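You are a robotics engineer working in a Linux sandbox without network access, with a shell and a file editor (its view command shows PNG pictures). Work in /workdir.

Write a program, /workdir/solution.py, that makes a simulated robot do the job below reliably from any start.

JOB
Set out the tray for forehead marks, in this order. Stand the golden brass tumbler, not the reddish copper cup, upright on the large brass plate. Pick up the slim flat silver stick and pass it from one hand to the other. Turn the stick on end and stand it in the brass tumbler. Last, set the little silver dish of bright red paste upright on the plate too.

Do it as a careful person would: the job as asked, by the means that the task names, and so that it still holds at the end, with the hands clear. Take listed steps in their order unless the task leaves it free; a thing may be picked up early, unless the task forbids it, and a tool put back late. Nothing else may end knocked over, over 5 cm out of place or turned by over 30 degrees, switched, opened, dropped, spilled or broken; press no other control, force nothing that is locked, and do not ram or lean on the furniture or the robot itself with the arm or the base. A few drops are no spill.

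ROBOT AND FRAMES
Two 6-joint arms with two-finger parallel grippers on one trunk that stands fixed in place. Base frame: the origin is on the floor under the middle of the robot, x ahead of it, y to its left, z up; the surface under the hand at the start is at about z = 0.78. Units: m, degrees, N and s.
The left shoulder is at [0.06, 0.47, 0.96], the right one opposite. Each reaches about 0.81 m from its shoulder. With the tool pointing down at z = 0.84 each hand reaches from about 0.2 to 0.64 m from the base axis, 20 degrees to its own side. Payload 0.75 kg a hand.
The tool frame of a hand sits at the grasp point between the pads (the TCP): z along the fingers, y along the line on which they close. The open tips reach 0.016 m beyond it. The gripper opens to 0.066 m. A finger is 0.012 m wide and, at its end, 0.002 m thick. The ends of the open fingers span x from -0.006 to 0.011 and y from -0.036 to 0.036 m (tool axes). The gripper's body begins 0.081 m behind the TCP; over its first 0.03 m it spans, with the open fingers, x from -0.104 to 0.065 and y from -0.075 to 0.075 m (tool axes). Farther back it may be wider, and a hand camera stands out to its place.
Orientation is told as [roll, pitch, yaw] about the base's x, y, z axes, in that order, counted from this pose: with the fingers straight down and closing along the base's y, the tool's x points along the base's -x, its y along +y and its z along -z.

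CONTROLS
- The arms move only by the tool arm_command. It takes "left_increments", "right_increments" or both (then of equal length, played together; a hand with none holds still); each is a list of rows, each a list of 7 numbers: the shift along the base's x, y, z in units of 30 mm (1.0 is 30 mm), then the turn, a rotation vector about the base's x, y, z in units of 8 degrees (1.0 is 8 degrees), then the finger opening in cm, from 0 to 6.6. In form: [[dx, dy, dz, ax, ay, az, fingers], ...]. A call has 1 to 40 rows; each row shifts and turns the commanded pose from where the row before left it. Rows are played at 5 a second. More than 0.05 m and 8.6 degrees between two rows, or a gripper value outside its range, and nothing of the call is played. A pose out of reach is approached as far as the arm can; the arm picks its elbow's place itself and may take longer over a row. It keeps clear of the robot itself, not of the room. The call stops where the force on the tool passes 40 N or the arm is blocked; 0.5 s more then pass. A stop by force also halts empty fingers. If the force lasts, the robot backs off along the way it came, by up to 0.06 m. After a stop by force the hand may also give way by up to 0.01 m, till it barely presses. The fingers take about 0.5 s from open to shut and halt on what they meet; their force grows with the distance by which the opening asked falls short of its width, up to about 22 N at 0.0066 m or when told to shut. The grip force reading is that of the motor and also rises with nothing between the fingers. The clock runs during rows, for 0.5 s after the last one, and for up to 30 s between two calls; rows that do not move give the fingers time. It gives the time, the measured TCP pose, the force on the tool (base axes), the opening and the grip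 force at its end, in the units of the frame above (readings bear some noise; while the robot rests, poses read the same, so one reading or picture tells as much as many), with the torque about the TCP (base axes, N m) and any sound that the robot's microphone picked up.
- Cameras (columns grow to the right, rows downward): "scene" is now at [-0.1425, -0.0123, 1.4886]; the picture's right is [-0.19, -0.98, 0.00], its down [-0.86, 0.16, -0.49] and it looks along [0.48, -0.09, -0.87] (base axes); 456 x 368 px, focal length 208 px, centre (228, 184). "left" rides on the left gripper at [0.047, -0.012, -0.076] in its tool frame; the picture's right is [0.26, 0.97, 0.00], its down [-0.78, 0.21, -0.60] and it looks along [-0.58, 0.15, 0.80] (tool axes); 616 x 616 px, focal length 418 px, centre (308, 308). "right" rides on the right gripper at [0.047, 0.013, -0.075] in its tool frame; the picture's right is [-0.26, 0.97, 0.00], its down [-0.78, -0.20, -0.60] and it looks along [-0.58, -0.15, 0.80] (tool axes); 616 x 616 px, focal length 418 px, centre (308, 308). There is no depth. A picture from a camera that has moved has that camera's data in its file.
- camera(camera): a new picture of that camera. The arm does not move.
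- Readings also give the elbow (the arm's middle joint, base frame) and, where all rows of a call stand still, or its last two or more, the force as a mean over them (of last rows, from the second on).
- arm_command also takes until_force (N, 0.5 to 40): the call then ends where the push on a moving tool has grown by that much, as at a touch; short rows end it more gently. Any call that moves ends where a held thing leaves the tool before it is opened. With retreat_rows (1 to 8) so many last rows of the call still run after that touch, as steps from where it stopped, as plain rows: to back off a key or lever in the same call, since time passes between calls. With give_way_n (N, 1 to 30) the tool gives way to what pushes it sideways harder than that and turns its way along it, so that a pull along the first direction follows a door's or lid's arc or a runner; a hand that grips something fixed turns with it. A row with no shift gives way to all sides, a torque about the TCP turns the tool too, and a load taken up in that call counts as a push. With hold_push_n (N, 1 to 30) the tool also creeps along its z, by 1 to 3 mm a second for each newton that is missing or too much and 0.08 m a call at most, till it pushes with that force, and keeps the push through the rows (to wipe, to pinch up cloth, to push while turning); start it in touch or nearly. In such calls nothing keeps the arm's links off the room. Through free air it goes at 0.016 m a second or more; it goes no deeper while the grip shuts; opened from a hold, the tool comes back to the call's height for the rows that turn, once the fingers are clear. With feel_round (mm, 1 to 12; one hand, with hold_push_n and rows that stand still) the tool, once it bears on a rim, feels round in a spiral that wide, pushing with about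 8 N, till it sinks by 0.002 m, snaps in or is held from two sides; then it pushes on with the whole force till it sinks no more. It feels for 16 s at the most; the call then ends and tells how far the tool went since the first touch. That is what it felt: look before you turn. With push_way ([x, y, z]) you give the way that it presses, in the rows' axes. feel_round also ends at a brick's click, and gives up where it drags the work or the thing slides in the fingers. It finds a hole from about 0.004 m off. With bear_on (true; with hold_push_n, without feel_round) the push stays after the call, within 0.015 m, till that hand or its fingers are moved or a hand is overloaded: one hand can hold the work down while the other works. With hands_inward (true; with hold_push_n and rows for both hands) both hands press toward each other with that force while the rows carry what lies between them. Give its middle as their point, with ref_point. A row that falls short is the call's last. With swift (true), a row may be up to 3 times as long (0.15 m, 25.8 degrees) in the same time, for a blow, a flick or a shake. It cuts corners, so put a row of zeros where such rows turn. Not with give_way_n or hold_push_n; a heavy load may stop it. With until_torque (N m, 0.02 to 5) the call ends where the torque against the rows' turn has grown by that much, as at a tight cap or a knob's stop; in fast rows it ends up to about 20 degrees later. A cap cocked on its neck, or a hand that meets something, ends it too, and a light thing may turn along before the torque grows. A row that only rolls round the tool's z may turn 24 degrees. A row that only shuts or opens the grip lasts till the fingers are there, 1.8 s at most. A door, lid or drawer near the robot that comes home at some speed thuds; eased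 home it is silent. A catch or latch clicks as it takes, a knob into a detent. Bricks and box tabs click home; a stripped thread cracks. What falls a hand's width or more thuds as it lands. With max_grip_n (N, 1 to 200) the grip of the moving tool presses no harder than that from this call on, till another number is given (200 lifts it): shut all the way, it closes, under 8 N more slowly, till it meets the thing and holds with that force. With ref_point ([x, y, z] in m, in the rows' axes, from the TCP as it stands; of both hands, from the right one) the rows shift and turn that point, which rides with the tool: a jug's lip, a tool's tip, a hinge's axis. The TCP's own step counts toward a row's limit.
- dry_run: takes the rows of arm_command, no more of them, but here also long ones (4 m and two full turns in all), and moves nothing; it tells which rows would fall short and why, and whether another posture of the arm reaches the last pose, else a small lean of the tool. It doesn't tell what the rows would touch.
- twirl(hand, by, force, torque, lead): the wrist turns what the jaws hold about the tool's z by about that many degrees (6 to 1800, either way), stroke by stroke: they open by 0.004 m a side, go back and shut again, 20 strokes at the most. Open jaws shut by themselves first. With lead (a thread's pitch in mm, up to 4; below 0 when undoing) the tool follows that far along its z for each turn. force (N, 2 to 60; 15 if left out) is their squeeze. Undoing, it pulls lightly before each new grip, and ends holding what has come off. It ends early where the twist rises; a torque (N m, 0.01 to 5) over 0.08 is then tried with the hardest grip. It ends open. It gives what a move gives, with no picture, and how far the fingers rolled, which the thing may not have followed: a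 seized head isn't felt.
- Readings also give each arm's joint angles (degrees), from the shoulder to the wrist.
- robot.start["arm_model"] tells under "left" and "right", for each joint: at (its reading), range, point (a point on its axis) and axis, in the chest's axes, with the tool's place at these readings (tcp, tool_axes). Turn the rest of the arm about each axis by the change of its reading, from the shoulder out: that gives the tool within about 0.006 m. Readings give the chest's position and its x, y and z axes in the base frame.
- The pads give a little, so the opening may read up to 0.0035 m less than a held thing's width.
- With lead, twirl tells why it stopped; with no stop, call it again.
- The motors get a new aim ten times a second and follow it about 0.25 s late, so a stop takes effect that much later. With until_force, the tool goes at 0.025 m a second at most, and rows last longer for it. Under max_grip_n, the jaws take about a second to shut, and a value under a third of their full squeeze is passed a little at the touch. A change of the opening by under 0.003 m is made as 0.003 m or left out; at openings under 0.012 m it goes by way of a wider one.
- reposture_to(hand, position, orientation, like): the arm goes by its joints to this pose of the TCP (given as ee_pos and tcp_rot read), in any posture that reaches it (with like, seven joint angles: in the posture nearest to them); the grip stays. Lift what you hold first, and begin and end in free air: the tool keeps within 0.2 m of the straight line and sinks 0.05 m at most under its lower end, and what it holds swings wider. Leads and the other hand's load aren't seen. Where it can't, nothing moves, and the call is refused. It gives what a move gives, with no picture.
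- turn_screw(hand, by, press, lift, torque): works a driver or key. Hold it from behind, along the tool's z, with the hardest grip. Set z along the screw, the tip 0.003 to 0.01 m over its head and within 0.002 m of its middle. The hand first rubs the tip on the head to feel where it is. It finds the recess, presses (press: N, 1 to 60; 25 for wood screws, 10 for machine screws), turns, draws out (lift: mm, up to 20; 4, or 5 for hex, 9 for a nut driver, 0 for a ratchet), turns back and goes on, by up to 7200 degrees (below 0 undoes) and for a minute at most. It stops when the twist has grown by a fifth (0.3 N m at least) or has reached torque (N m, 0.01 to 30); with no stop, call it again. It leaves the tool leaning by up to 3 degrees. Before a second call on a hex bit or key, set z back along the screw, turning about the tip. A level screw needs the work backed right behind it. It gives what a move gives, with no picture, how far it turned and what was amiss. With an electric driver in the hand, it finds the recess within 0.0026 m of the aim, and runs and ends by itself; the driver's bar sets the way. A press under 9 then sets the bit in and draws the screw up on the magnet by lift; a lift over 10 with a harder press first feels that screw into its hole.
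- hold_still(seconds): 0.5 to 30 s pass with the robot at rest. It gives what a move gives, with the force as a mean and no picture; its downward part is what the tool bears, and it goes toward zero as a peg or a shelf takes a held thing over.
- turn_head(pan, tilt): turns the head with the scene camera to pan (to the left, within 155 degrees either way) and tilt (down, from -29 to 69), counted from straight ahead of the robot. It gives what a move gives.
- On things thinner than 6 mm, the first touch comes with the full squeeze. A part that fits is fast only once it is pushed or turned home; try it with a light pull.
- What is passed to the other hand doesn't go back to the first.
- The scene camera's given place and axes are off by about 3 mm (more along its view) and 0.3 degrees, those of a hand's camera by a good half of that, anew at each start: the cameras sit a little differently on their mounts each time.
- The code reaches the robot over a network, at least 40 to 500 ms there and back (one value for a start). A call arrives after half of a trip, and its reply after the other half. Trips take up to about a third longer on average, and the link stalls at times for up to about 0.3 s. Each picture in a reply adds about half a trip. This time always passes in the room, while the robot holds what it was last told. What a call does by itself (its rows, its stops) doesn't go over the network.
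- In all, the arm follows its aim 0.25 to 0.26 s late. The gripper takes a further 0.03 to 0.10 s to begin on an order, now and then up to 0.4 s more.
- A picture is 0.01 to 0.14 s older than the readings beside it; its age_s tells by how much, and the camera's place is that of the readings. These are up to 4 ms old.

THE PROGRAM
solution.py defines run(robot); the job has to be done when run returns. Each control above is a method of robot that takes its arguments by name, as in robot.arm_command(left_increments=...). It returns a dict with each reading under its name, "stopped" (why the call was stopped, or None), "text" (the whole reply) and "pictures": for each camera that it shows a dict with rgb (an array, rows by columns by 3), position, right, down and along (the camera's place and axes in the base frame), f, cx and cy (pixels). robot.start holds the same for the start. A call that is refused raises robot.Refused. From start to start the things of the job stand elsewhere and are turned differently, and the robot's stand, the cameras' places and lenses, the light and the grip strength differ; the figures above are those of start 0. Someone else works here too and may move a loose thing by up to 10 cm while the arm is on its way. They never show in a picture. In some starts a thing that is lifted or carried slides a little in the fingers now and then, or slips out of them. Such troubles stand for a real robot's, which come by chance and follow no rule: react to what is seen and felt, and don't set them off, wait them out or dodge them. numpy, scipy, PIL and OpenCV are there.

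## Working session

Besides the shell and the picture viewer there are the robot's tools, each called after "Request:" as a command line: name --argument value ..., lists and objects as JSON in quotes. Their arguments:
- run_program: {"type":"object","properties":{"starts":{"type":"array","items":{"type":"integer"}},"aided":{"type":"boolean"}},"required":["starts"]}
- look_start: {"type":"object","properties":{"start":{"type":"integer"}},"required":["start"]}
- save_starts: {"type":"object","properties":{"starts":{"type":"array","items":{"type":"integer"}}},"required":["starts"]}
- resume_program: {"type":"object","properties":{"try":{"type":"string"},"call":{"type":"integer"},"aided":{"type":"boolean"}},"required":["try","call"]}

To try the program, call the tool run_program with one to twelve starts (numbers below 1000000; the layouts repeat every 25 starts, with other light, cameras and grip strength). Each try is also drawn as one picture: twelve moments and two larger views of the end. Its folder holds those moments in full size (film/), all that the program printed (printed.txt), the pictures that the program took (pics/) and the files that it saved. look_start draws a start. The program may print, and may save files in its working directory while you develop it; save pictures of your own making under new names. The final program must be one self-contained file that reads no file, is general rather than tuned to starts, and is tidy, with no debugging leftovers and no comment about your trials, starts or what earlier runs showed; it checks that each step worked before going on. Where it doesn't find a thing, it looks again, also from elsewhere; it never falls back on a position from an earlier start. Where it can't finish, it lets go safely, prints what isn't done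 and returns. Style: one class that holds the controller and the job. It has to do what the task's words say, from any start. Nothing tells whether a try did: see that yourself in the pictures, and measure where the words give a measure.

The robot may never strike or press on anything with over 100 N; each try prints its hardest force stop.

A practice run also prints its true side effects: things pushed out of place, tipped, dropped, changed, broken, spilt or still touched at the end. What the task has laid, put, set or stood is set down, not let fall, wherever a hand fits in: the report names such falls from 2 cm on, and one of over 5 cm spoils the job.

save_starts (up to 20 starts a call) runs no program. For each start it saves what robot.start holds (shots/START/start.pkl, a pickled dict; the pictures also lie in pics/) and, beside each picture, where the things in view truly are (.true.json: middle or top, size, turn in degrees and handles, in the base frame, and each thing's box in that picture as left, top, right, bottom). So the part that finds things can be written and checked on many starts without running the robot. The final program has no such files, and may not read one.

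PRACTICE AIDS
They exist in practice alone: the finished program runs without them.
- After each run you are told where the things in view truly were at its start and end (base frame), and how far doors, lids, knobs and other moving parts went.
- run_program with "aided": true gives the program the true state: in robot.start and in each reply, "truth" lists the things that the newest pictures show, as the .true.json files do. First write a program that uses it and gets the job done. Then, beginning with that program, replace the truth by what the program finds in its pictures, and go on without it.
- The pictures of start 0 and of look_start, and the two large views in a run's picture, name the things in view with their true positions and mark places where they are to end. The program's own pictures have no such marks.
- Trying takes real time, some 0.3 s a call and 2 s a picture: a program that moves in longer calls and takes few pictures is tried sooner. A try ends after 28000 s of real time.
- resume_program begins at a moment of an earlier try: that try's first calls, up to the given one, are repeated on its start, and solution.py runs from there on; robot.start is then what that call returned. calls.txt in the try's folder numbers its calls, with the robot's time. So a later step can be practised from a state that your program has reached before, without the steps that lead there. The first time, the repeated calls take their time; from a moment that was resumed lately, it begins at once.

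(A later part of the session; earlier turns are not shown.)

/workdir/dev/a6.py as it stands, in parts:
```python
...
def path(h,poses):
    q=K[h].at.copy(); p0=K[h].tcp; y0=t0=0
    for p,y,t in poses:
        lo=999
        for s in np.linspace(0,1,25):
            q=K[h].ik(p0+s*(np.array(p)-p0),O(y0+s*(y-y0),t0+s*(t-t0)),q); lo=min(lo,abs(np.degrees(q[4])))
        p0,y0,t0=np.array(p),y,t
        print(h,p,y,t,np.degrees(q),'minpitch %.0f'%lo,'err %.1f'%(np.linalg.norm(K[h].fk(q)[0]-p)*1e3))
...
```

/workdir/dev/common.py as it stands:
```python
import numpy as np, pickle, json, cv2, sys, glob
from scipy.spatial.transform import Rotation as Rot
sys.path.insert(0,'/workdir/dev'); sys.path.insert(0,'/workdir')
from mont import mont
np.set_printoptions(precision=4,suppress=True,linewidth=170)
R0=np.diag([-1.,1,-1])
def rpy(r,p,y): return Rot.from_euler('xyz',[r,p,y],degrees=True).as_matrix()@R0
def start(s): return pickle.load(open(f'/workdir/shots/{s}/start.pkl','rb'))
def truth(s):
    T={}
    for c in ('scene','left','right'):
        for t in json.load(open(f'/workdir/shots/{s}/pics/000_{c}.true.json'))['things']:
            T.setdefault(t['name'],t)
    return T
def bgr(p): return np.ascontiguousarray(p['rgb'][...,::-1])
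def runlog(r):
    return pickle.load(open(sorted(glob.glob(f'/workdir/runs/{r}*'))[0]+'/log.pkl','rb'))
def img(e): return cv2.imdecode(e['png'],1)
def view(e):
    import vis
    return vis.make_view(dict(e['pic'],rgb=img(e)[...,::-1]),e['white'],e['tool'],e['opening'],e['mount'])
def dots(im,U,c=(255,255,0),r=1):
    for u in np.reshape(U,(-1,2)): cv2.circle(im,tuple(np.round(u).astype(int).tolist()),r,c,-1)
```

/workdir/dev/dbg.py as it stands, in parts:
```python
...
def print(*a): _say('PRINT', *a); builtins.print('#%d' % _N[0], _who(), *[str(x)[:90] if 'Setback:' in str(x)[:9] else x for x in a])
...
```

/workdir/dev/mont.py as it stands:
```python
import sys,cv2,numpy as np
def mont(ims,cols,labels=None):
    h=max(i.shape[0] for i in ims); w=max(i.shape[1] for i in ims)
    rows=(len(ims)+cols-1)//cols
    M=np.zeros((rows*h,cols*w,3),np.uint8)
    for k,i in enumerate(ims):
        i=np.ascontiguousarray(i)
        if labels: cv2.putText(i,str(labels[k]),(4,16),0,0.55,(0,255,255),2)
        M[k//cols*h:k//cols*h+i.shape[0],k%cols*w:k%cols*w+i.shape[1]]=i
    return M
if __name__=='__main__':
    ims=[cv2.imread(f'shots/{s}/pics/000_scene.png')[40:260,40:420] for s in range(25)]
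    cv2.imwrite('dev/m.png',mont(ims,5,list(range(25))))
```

```bash
cd /workdir; ls runs/021_start124/pics | grep png | tr '\n' ' '; echo; sed -n '1,3p' runs/021_start124/calls.txt | cut -c1-200; python3 - <<'E'
import glob,cv2,numpy as np,re,sys,json
sys.path.insert(0,'/workdir/dev')
from common import mont
ims=[];lab=[]
for d in sorted(glob.glob('/workdir/runs/021_*'))[2:]:
    P=sorted(glob.glob(d+'/pics/*.png'))
    # the six left pictures in a row after the right hand's stick pictures are the hand-over
    cams=[p.rsplit('_',1)[1][0] for p in P]; s=''.join(cams); m=re.search(r'r{4,}(l{6})',s[3:])
    L=[p for p in P if 'left' in p]
    for p,t in ((P[3+m.start(1)+5],'pass'),(L[-1],'end')):
        ims.append(cv2.resize(cv2.imread(p)[0:440,90:530],(240,240),interpolation=cv2.INTER_AREA)); lab.append(d[-3:]+' '+t)
o=list(range(0,20,2))+list(range(1,20,2))
cv2.imwrite('/workdir/dev/m.png',mont([ims[i] for i in o],5,[lab[i] for i in o]))
E
```

```text
000_left.png 000_right.png 000_scene.png 003_scene.png 004_scene.png 007_left.png 011_left.png 017_left.png 028_scene.png 048_scene.png 049_scene.png 050_scene.png 052_right.png 055_right.png 059_right.png 062_right.png 088_left.png 091_left.png 096_left.png 100_left.png 103_left.png 105_left.png 119_left.png 122_left.png 183_scene.png 184_scene.png 185_scene.png 187_left.png 189_left.png 191_scene.png 192_scene.png 193_scene.png 196_right.png 198_right.png 201_right.png 219_scene.png 240_scene.png 241_scene.png 242_scene.png 244_left.png 246_left.png 248_scene.png 249_scene.png 
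1 2.1 s arm_command
2 3.8 s arm_command
3 4.1 s camera
```

View /workdir/dev/m.png

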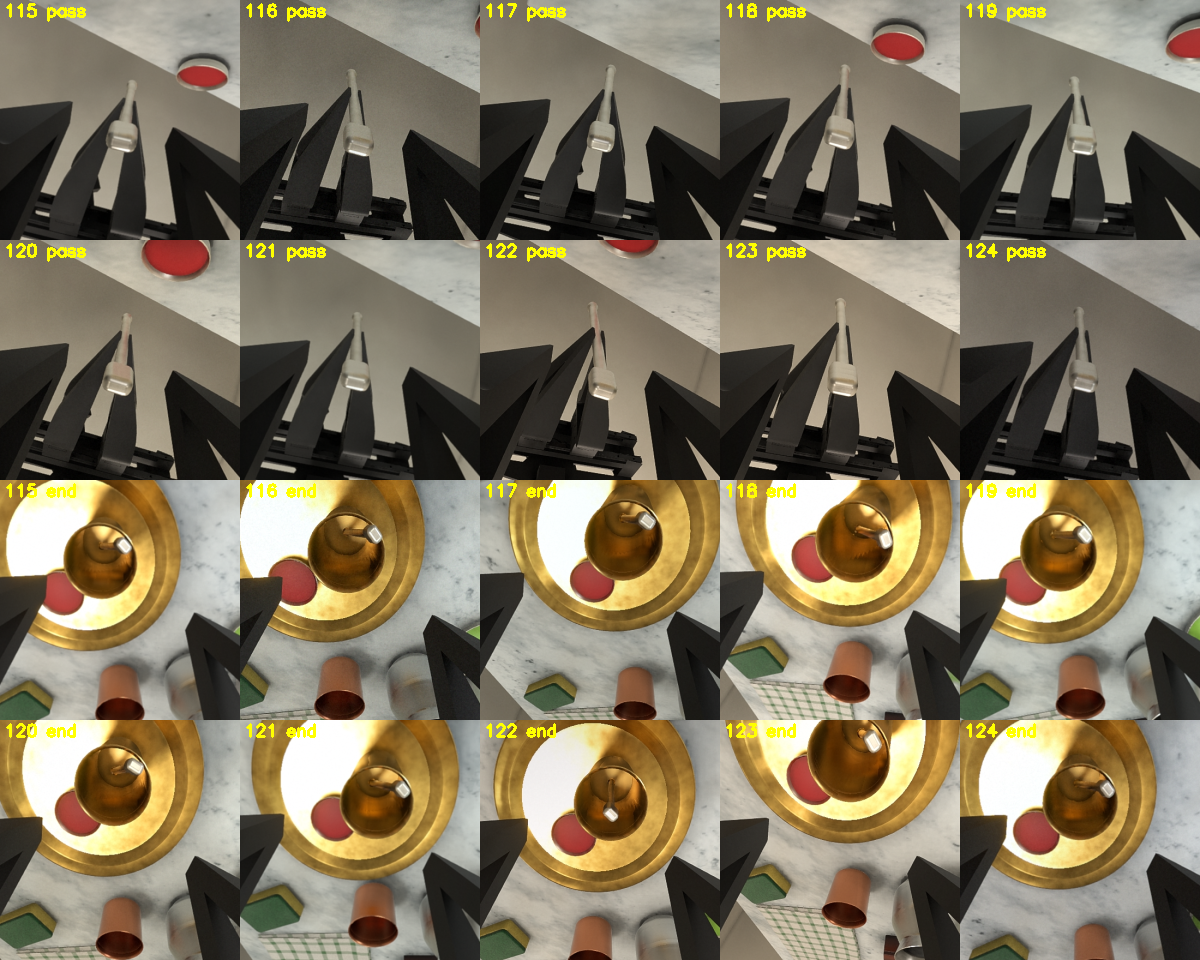

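Request:
run_program --starts '[5000,5103,5209,5314,5423,5513,5617,5718,5811,5906,6021,6124]'

```text
start 5000: the program ran to its end; ended at 306 s after 205 calls; force stops 0; side effects: none; picture: runs/022_start5000/film.png
truly, at the start (base frame, m): brass tumbler middle [0.329, 0.238, 0.826], turned -179.0 degrees; brass offering plate middle [0.319, 0.026, 0.792], turned 175.0 degrees; silver tilak stick middle [0.406, -0.168, 0.784], turned 171.0 degrees; kumkum paste dish middle [0.433, -0.273, 0.786], turned -27.0 degrees; steel water jug middle [0.55, 0.12, 0.843], turned -90.0 degrees; soap paste dish middle [0.51, 0.222, 0.787], turned -90.0 degrees; white tube rack middle [0.517, 0.425, 0.9], turned -88.0 degrees; shallow white basket middle [0.517, 0.425, 0.953], turned -88.0 degrees; copper cup middle [0.54, 0.0, 0.818], turned -90.0 degrees; sponge middle [0.55, -0.18, 0.796]
truly, at the end (base frame, m): brass tumbler middle [0.297, 0.06, 0.831], turned 178.0 degrees; brass offering plate middle [0.317, 0.025, 0.792], turned 174.0 degrees; silver tilak stick middle [0.288, 0.065, 0.841], turned -56.0 degrees; kumkum paste dish middle [0.33, -0.01, 0.791], turned -28.0 degrees; white tube rack middle [0.517, 0.425, 0.9], turned -88.0 degrees; shallow white basket middle [0.517, 0.425, 0.953], turned -88.0 degrees; soap paste dish middle [0.51, 0.222, 0.787], turned -90.0 degrees; steel water jug middle [0.55, 0.12, 0.843], turned -90.0 degrees; sponge middle [0.55, -0.18, 0.796]; steel water pot middle [0.636, 0.368, 0.813], turned -90.0 degrees; copper cup middle [0.54, 0.0, 0.818], turned -90.0 degrees
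truly, parts that move: casket lid turns from 0 (shut) to 105 (open) degrees: -0 at the start, -0 to -0 on the way, -0 at the end

start 5103: the program ran to its end; ended at 306 s after 218 calls; force stops 0; side effects: none; picture: runs/022_start5103/film.png
truly, at the start (base frame, m): brass tumbler middle [0.378, 0.205, 0.826], turned 84.0 degrees; brass offering plate middle [0.304, 0.03, 0.792], turned 6.0 degrees; silver tilak stick middle [0.229, -0.198, 0.784], turned 90.0 degrees; kumkum paste dish middle [0.398, -0.164, 0.786], turned 157.0 degrees; steel water jug middle [0.55, 0.17, 0.843], turned -90.0 degrees; white tube rack middle [0.517, 0.475, 0.9], turned -88.0 degrees; soap paste dish middle [0.51, 0.272, 0.787], turned -90.0 degrees; copper cup middle [0.54, 0.05, 0.818], turned -90.0 degrees; shallow white basket middle [0.517, 0.475, 0.953], turned -88.0 degrees; sponge middle [0.55, -0.13, 0.796]
truly, at the end (base frame, m): brass tumbler middle [0.281, 0.062, 0.831], turned 82.0 degrees; brass offering plate middle [0.304, 0.03, 0.792], turned 6.0 degrees; silver tilak stick middle [0.276, 0.07, 0.841], turned -61.0 degrees; kumkum paste dish middle [0.319, 0.002, 0.791], turned 157.0 degrees; white tube rack middle [0.517, 0.475, 0.9], turned -88.0 degrees; shallow white basket middle [0.517, 0.475, 0.953], turned -88.0 degrees; soap paste dish middle [0.51, 0.272, 0.787], turned -90.0 degrees; steel water jug middle [0.55, 0.17, 0.843], turned -90.0 degrees; sponge middle [0.55, -0.13, 0.796]; copper cup middle [0.54, 0.05, 0.818], turned -90.0 degrees
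truly, parts that move: casket lid turns from 0 (shut) to 105 (open) degrees: -0 at the start, -0 to -0 on the way, -0 at the end

start 5209: the program ran to its end; ended at 291 s after 207 calls; force stops 0; side effects: none; picture: runs/022_start5209/film.png
truly, at the start (base frame, m): brass tumbler middle [0.459, 0.359, 0.826], turned 94.0 degrees; brass offering plate middle [0.45, 0.05, 0.792], turned -90.0 degrees; silver tilak stick middle [0.458, -0.186, 0.784], turned 115.0 degrees; kumkum paste dish middle [0.538, -0.176, 0.786], turned 105.0 degrees
truly, at the end (base frame, m): brass tumbler middle [0.416, 0.064, 0.831], turned 87.0 degrees; brass offering plate middle [0.444, 0.045, 0.792], turned -93.0 degrees; silver tilak stick middle [0.412, 0.073, 0.841], turned -47.0 degrees; kumkum paste dish middle [0.482, 0.02, 0.791], turned 96.0 degrees; white tube rack middle [0.617, 0.475, 0.9], turned -88.0 degrees; shallow white basket middle [0.617, 0.475, 0.953], turned -88.0 degrees; soap paste dish middle [0.61, 0.272, 0.787], turned -90.0 degrees; steel water jug middle [0.65, 0.17, 0.843], turned -90.0 degrees
truly, parts that move: top right drawer unit drawer slides from 0 (shut) to 470 (open) mm: 0 at the start, 0 to 0 on the way, 0 at the end; casket lid turns from 0 (shut) to 105 (open) degrees: -0 at the start, -0 to -0 on the way, -0 at the end; second right drawer unit drawer slides from 0 (shut) to 470 (open) mm: 0 at the start, 0 to 0 on the way, 0 at the end
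Setback: the tumbler is not where it was

start 5314: the program ran to its end; ended at 320 s after 238 calls; force stops 0; side effects: none; picture: runs/022_start5314/film.png
truly, at the start (base frame, m): brass tumbler middle [0.302, 0.297, 0.826], turned 139.0 degrees; brass offering plate middle [0.35, 0.05, 0.792], turned -90.0 degrees; silver tilak stick middle [0.22, -0.2, 0.784], turned 119.0 degrees; kumkum paste dish middle [0.382, -0.141, 0.786], turned -110.0 degrees; white tube rack middle [0.518, 0.475, 0.9], turned -88.0 degrees; shallow white basket middle [0.518, 0.475, 0.953], turned -88.0 degrees; steel water jug middle [0.55, 0.17, 0.843], turned -90.0 degrees; soap paste dish middle [0.51, 0.272, 0.787], turned -90.0 degrees; copper cup middle [0.54, 0.05, 0.818], turned -90.0 degrees; sponge middle [0.55, -0.13, 0.796]; steel water pot middle [0.636, 0.418, 0.813], turned -90.0 degrees
truly, at the end (base frame, m): brass tumbler middle [0.323, 0.079, 0.831], turned 123.0 degrees; brass offering plate middle [0.349, 0.049, 0.792], turned -90.0 degrees; silver tilak stick middle [0.318, 0.087, 0.841], turned -79.0 degrees; kumkum paste dish middle [0.373, 0.02, 0.791], turned -110.0 degrees; white tube rack middle [0.518, 0.475, 0.9], turned -88.0 degrees; shallow white basket middle [0.518, 0.475, 0.953], turned -88.0 degrees; soap paste dish middle [0.51, 0.272, 0.787], turned -90.0 degrees; steel water jug middle [0.55, 0.17, 0.843], turned -90.0 degrees; sponge middle [0.55, -0.13, 0.796]; copper cup middle [0.54, 0.05, 0.818], turned -90.0 degrees
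truly, parts that move: casket lid turns from 0 (shut) to 105 (open) degrees: -0 at the start, -0 to -0 on the way, -0 at the end
Setback: stopped in row 7 (left hand): the held thing left the tool; the commanded pose is now the measured one

start 5423: the program ran to its end; ended at 315 s after 246 calls; force stops 0; side effects: none; picture: runs/022_start5423/film.png
truly, at the start (base frame, m): brass tumbler middle [0.402, 0.182, 0.826], turned 135.0 degrees; brass offering plate middle [0.426, -0.04, 0.792], turned 87.0 degrees; silver tilak stick middle [0.356, -0.242, 0.784], turned 93.0 degrees; kumkum paste dish middle [0.55, -0.225, 0.786], turned -74.0 degrees; sponge middle [0.65, -0.23, 0.796]; copper cup middle [0.64, -0.05, 0.818], turned -90.0 degrees
truly, at the end (base frame, m): brass tumbler middle [0.412, -0.014, 0.831], turned 144.0 degrees; brass offering plate middle [0.427, -0.041, 0.792], turned 87.0 degrees; silver tilak stick middle [0.419, -0.028, 0.842], turned 92.0 degrees; kumkum paste dish middle [0.441, -0.075, 0.791], turned -71.0 degrees; white tube rack middle [0.617, 0.375, 0.9], turned -88.0 degrees; shallow white basket middle [0.617, 0.375, 0.953], turned -88.0 degrees; soap paste dish middle [0.61, 0.172, 0.787], turned -90.0 degrees
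truly, parts that move: top right drawer unit drawer slides from 0 (shut) to 470 (open) mm: 0 at the start, 0 to 0 on the way, 0 at the end; second right drawer unit drawer slides from 0 (shut) to 470 (open) mm: 0 at the start, 0 to 0 on the way, 0 at the end; casket lid turns from 0 (shut) to 105 (open) degrees: -0 at the start, -0 to -0 on the way, -0 at the end
Setback: the dish is not where it was

start 5513: the program ran to its end; ended at 318 s after 216 calls; force stops 0; side effects: none; picture: runs/022_start5513/film.png
truly, at the start (base frame, m): brass tumbler middle [0.474, 0.239, 0.826], turned 11.0 degrees; brass offering plate middle [0.45, 0.0, 0.792], turned -90.0 degrees; silver tilak stick middle [0.514, -0.151, 0.784], turned 168.0 degrees; kumkum paste dish middle [0.502, -0.213, 0.786], turned -100.0 degrees; brass offering bowl middle [0.615, 0.715, 0.802], turned -90.0 degrees; teaspoon middle [0.595, 0.885, 0.787], turned -82.0 degrees; white tube rack middle [0.618, 0.425, 0.9], turned -88.0 degrees; shallow white basket middle [0.618, 0.425, 0.953], turned -88.0 degrees; copper cup middle [0.64, 0.0, 0.818], turned -90.0 degrees
truly, at the end (base frame, m): brass tumbler middle [0.424, 0.024, 0.831], turned 13.0 degrees; brass offering plate middle [0.449, -0.001, 0.792], turned -91.0 degrees; silver tilak stick middle [0.415, 0.029, 0.841], turned -48.0 degrees; kumkum paste dish middle [0.476, -0.033, 0.791], turned -101.0 degrees; white tube rack middle [0.618, 0.425, 0.9], turned -88.0 degrees; shallow white basket middle [0.618, 0.425, 0.953], turned -88.0 degrees; soap paste dish middle [0.61, 0.222, 0.787], turned -90.0 degrees
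truly, parts that move: top right drawer unit drawer slides from 0 (shut) to 470 (open) mm: 0 at the start, 0 to 0 on the way, 0 at the end; casket lid turns from 0 (shut) to 105 (open) degrees: -0 at the start, -0 to -0 on the way, -0 at the end; second right drawer unit drawer slides from 0 (shut) to 470 (open) mm: 0 at the start, 0 to 0 on the way, 0 at the end

start 5617: the program ran to its end; ended at 289 s after 201 calls; force stops 0; side effects: none; picture: runs/022_start5617/film.png
truly, at the start (base frame, m): brass tumbler middle [0.382, 0.245, 0.826], turned -175.0 degrees; brass offering plate middle [0.343, -0.036, 0.792], turned -87.0 degrees; silver tilak stick middle [0.32, -0.299, 0.784], turned -77.0 degrees; kumkum paste dish middle [0.504, -0.24, 0.786], turned 85.0 degrees; white tube rack middle [0.567, 0.375, 0.9], turned -88.0 degrees; shallow white basket middle [0.567, 0.375, 0.953], turned -88.0 degrees; soap paste dish middle [0.56, 0.172, 0.787], turned -90.0 degrees; steel water jug middle [0.6, 0.07, 0.843], turned -90.0 degrees; sponge middle [0.6, -0.23, 0.796]; copper cup middle [0.59, -0.05, 0.818], turned -90.0 degrees
truly, at the end (base frame, m): brass tumbler middle [0.314, -0.01, 0.831], turned -175.0 degrees; brass offering plate middle [0.342, -0.037, 0.792], turned -87.0 degrees; silver tilak stick middle [0.31, -0.001, 0.841], turned -65.0 degrees; kumkum paste dish middle [0.366, -0.071, 0.791], turned 84.0 degrees; white tube rack middle [0.567, 0.375, 0.9], turned -88.0 degrees; shallow white basket middle [0.567, 0.375, 0.953], turned -88.0 degrees; soap paste dish middle [0.56, 0.172, 0.787], turned -90.0 degrees; sponge middle [0.6, -0.23, 0.796]; steel water jug middle [0.6, 0.07, 0.843], turned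 -90.0 degrees
truly, parts that move: top right drawer unit drawer slides from 0 (shut) to 470 (open) mm: 0 at the start, 0 to 0 on the way, 0 at the end; second right drawer unit drawer slides from 0 (shut) to 470 (open) mm: 0 at the start, 0 to 0 on the way, 0 at the end; casket lid turns from 0 (shut) to 105 (open) degrees: -0 at the start, -0 to -0 on the way, -0 at the end

start 5718: the program ran to its end; ended at 314 s after 222 calls; force stops 0; side effects: none; picture: runs/022_start5718/film.png
truly, at the start (base frame, m): brass tumbler middle [0.424, 0.301, 0.826], turned 162.0 degrees; brass offering plate middle [0.45, 0.0, 0.792], turned -90.0 degrees; silver tilak stick middle [0.411, -0.221, 0.784], turned -108.0 degrees; kumkum paste dish middle [0.49, -0.265, 0.786], turned -126.0 degrees; white tube rack middle [0.617, 0.425, 0.9], turned -88.0 degrees; sponge middle [0.65, -0.18, 0.796]; copper cup middle [0.64, 0.0, 0.818], turned -90.0 degrees; shallow white basket middle [0.617, 0.425, 0.953], turned -88.0 degrees; soap paste dish middle [0.61, 0.222, 0.787], turned -90.0 degrees; steel water jug middle [0.65, 0.12, 0.843], turned -90.0 degrees
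truly, at the end (base frame, m): brass tumbler middle [0.427, 0.034, 0.831], turned 162.0 degrees; brass offering plate middle [0.449, -0.001, 0.792], turned -91.0 degrees; silver tilak stick middle [0.427, 0.041, 0.84], turned -55.0 degrees; kumkum paste dish middle [0.474, -0.033, 0.791], turned -120.0 degrees; white tube rack middle [0.617, 0.425, 0.9], turned -88.0 degrees; shallow white basket middle [0.617, 0.425, 0.953], turned -88.0 degrees; soap paste dish middle [0.61, 0.222, 0.787], turned -90.0 degrees
truly, parts that move: top right drawer unit drawer slides from 0 (shut) to 470 (open) mm: 0 at the start, 0 to 0 on the way, 0 at the end; second right drawer unit drawer slides from 0 (shut) to 470 (open) mm: 0 at the start, 0 to 0 on the way, 0 at the end; casket lid turns from 0 (shut) to 105 (open) degrees: -0 at the start, -0 to -0 on the way, -0 at the end

start 5811: the program ran to its end; ended at 289 s after 222 calls; force stops 0; side effects: none; picture: runs/022_start5811/film.png
truly, at the start (base frame, m): brass tumbler middle [0.291, 0.128, 0.826], turned 122.0 degrees; brass offering plate middle [0.4, -0.05, 0.792], turned -90.0 degrees; silver tilak stick middle [0.369, -0.289, 0.784], turned 100.0 degrees; kumkum paste dish middle [0.478, -0.32, 0.786], turned -110.0 degrees; sponge middle [0.6, -0.23, 0.796]; steel water jug middle [0.6, 0.07, 0.843], turned -90.0 degrees; soap paste dish middle [0.56, 0.172, 0.787], turned -90.0 degrees; copper cup middle [0.59, -0.05, 0.818], turned -90.0 degrees; white tube rack middle [0.568, 0.375, 0.9], turned -88.0 degrees; shallow white basket middle [0.568, 0.375, 0.953], turned -88.0 degrees
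truly, at the end (base frame, m): brass tumbler middle [0.376, -0.023, 0.831], turned 125.0 degrees; brass offering plate middle [0.4, -0.05, 0.792], turned -90.0 degrees; silver tilak stick middle [0.373, -0.02, 0.84], turned -46.0 degrees; kumkum paste dish middle [0.426, -0.074, 0.791], turned -109.0 degrees; white tube rack middle [0.568, 0.375, 0.9], turned -88.0 degrees; shallow white basket middle [0.568, 0.375, 0.953], turned -88.0 degrees; soap paste dish middle [0.56, 0.172, 0.787], turned -90.0 degrees; sponge middle [0.6, -0.23, 0.796]; steel water jug middle [0.6, 0.07, 0.843], turned -90.0 degrees
truly, parts that move: top right drawer unit drawer slides from 0 (shut) to 470 (open) mm: 0 at the start, 0 to 0 on the way, 0 at the end; casket lid turns from 0 (shut) to 105 (open) degrees: -0 at the start, -0 to -0 on the way, -0 at the end
Setback: the tumbler is not where it was

start 5906: the program ran to its end; ended at 283 s after 203 calls; force stops 0; side effects: none; picture: runs/022_start5906/film.png
truly, at the start (base frame, m): brass tumbler middle [0.304, 0.341, 0.826], turned -90.0 degrees; brass offering plate middle [0.35, 0.05, 0.792], turned -90.0 degrees; silver tilak stick middle [0.256, -0.134, 0.784], turned -90.0 degrees; kumkum paste dish middle [0.391, -0.18, 0.786], turned 84.0 degrees; white tube rack middle [0.517, 0.475, 0.9], turned -88.0 degrees; shallow white basket middle [0.517, 0.475, 0.953], turned -88.0 degrees; copper cup middle [0.54, 0.05, 0.818], turned -90.0 degrees; sponge middle [0.55, -0.13, 0.796]; steel water jug middle [0.55, 0.17, 0.843], turned -90.0 degrees; soap paste dish middle [0.51, 0.272, 0.787], turned -90.0 degrees
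truly, at the end (base frame, m): brass tumbler middle [0.327, 0.084, 0.831], turned -90.0 degrees; brass offering plate middle [0.349, 0.049, 0.792], turned -90.0 degrees; silver tilak stick middle [0.331, 0.084, 0.842], turned -104.0 degrees; kumkum paste dish middle [0.372, 0.02, 0.791], turned 85.0 degrees; white tube rack middle [0.517, 0.475, 0.9], turned -88.0 degrees; shallow white basket middle [0.517, 0.475, 0.953], turned -88.0 degrees; soap paste dish middle [0.51, 0.272, 0.787], turned -90.0 degrees; steel water jug middle [0.55, 0.17, 0.843], turned -90.0 degrees; sponge middle [0.55, -0.13, 0.796]; copper cup middle [0.54, 0.05, 0.818], turned -90.0 degrees
truly, parts that move: casket lid turns from 0 (shut) to 105 (open) degrees: -0 at the start, -0 to -0 on the way, -0 at the end

start 6021: the program ran to its end; ended at 300 s after 212 calls; force stops 0; side effects: none; picture: runs/022_start6021/film.png
truly, at the start (base frame, m): brass tumbler middle [0.278, 0.232, 0.826], turned 159.0 degrees; brass offering plate middle [0.424, 0.036, 0.792], turned 90.0 degrees; silver tilak stick middle [0.436, -0.226, 0.784], turned 164.0 degrees; kumkum paste dish middle [0.442, -0.126, 0.786], turned -92.0 degrees; steel water jug middle [0.6, 0.17, 0.843], turned -90.0 degrees; white tube rack middle [0.568, 0.475, 0.9], turned -88.0 degrees; soap paste dish middle [0.56, 0.272, 0.787], turned -90.0 degrees; shallow white basket middle [0.568, 0.475, 0.953], turned -88.0 degrees; sponge middle [0.6, -0.13, 0.796]; copper cup middle [0.59, 0.05, 0.818], turned -90.0 degrees; alcove light switch rocker middle [0.74, 0.231, 1.263], turned to 7.0 degrees (shut -7.0, open 7.0); top right drawer unit drawer middle [0.493, 0.098, 0.659],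 slid to 0.0 (shut 0.0, open 0.47)
truly, at the end (base frame, m): brass tumbler middle [0.401, 0.064, 0.831], turned 162.0 degrees; brass offering plate middle [0.423, 0.035, 0.792], turned 90.0 degrees; silver tilak stick middle [0.395, 0.071, 0.841], turned -50.0 degrees; kumkum paste dish middle [0.453, 0.008, 0.791], turned -83.0 degrees; white tube rack middle [0.568, 0.475, 0.9], turned -88.0 degrees; shallow white basket middle [0.568, 0.475, 0.953], turned -88.0 degrees; soap paste dish middle [0.56, 0.272, 0.787], turned -90.0 degrees; steel water jug middle [0.6, 0.17, 0.843], turned -90.0 degrees
truly, parts that move: alcove light switch rocker turns from -7 (shut) to 7 (open) degrees: 7 at the start, 7 to 7 on the way, 7 at the end; top right drawer unit drawer slides from 0 (shut) to 470 (open) mm: 0 at the start, 0 to 0 on the way, 0 at the end; second right drawer unit drawer slides from 0 (shut) to 470 (open) mm: 0 at the start, 0 to 0 on the way, 0 at the end; casket lid turns from 0 (shut) to 105 (open) degrees: -0 at the start, -0 to -0 on the way, -0 at the end

start 6124: the program ran to its end; ended at 297 s after 208 calls; force stops 0; side effects: none; picture: runs/022_start6124/film.png
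truly, at the start (base frame, m): brass tumbler middle [0.415, 0.246, 0.826], turned -95.0 degrees; brass offering plate middle [0.346, 0.039, 0.792], turned -17.0 degrees; silver tilak stick middle [0.318, -0.193, 0.784], turned 171.0 degrees; kumkum paste dish middle [0.494, -0.179, 0.786], turned 101.0 degrees; steel water jug middle [0.6, 0.17, 0.843], turned -90.0 degrees; soap paste dish middle [0.56, 0.272, 0.787], turned -90.0 degrees; white tube rack middle [0.567, 0.475, 0.9], turned -88.0 degrees; copper cup middle [0.59, 0.05, 0.818], turned -90.0 degrees; shallow white basket middle [0.567, 0.475, 0.953], turned -88.0 degrees; sponge middle [0.6, -0.13, 0.796]
truly, at the end (base frame, m): brass tumbler middle [0.322, 0.068, 0.831], turned -94.0 degrees; brass offering plate middle [0.346, 0.038, 0.792], turned -17.0 degrees; silver tilak stick middle [0.312, 0.078, 0.842], turned -56.0 degrees; kumkum paste dish middle [0.37, 0.007, 0.791], turned 107.0 degrees; white tube rack middle [0.567, 0.475, 0.9], turned -88.0 degrees; shallow white basket middle [0.567, 0.475, 0.953], turned -88.0 degrees; soap paste dish middle [0.56, 0.272, 0.787], turned -90.0 degrees; steel water jug middle [0.6, 0.17, 0.843], turned -90.0 degrees
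truly, parts that move: top right drawer unit drawer slides from 0 (shut) to 470 (open) mm: 0 at the start, 0 to 0 on the way, 0 at the end; casket lid turns from 0 (shut) to 105 (open) degrees: -0 at the start, -0 to -0 on the way, -0 at the end; second right drawer unit drawer slides from 0 (shut) to 470 (open) mm: 0 at the start, 0 to 0 on the way, 0 at the end
```

```bash
cd /workdir; python3 - <<'E'
import glob,cv2,numpy as np,re,sys
sys.path.insert(0,'/workdir/dev')
from common import mont
ims=[];lab=[]
def add(p,t):
    im=cv2.imread(p); im=im[0:440,90:530] if im.shape[0]>400 else im[70:250,130:310]
    ims.append(cv2.resize(im,(200,200),interpolation=cv2.INTER_AREA if im.shape[0]>200 else cv2.INTER_CUBIC)); lab.append(t)
for d in sorted(glob.glob('runs/022_*')):
    add(sorted(glob.glob(d+'/pics/*left.png'))[-1],d[-4:]+' end')
for s,cam in (('5314','left'),('5209','left'),('5811','left'),('5423','right')):
    P=sorted(glob.glob(f'runs/022_start{s}/pics/*.png'))[3:]
    print(s,' '.join(p.split('/')[-1][:5] for p in P))
    S=[p for p in P if 'scene' in p]
    if s!='5423':
        add(S[0],s+' '+S[0].split('/')[-1][:3]); add(S[2],s+' '+S[2].split('/')[-1][:3])
    else:
        k=[i for i,p in enumerate(P) if 'right' in p and 'scene' in P[i-1]][1]
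        a=P[k-1]; b=[p for p in P[k:] if 'scene' in p][0]
        add(a,s+' '+a.split('/')[-1][:3]); add(b,s+' '+b.split('/')[-1][:3])
cv2.imwrite('dev/m.png',mont(ims,6,lab))
E
cmp solution.py runs/022_start6124/solution.py && echo same; grep -n -i -E "truth|dbg|sabot|pickle|open\(" solution.py; grep -n "print(" solution.py
```

```text
5314 003_s 004_s 007_l 010_l 012_l 014_l 022_s 023_s 025_l 029_l 031_l 034_l 044_s 061_s 062_s 063_s 065_r 068_r 071_r 074_r 085_r 093_r 115_l 118_l 123_l 127_l 130_l 133_l 148_l 151_l 209_s 210_s 211_s 213_l 215_l 217_s 218_s 219_s 222_r 224_r 228_r 244_s 260_s 261_s 262_s 264_l 266_l 268_s 269_s
5209 003_s 004_s 007_l 011_l 015_s 016_s 020_l 023_l 025_l 035_s 059_s 060_s 061_s 063_r 066_r 071_r 074_r 097_l 099_l 102_l 106_l 108_l 110_l 125_l 171_s 172_s 173_s 175_l 177_l 179_s 180_s 181_s 184_r 187_r 189_r 206_s 228_s 229_s 230_s 232_l 234_l 236_s 237_s
5811 003_s 004_s 007_l 011_l 015_s 016_s 019_l 023_l 025_l 030_l 040_s 059_s 060_s 061_s 063_r 066_r 069_r 073_r 076_r 100_l 103_l 107_l 110_l 114_l 116_l 128_l 130_l 184_s 185_s 186_s 188_l 190_l 192_s 193_s 194_s 197_r 199_r 201_r 205_r 220_s 244_s 245_s 246_s 248_l 250_l 252_s 253_s
5423 003_s 004_s 007_l 011_l 017_l 027_s 055_s 056_s 057_s 059_r 062_r 066_r 069_r 092_l 095_l 101_l 105_l 108_l 110_l 124_l 127_l 190_s 191_s 192_s 194_l 196_l 198_s 199_s 200_s 203_r 205_r 210_s 211_s 212_s 214_l 216_l 218_s 219_s 220_s 223_r 225_r 230_r 245_s 267_s 268_s 269_s 271_l 273_l 275_s 276_s
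same
989:            print(f"Setback: {setback}")
1009:            print("Not done: clearing the hands")
1011:            print(f"Not done: {step}")
```

View /workdir/dev/m.png

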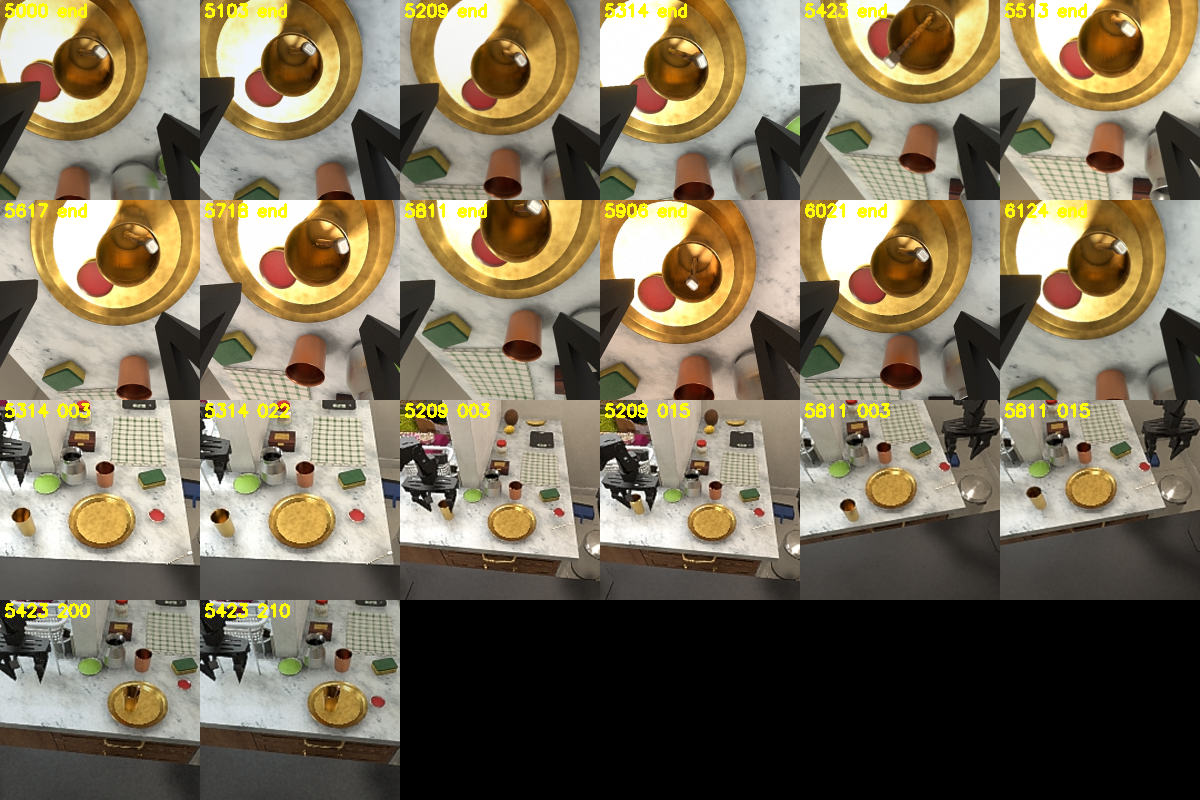

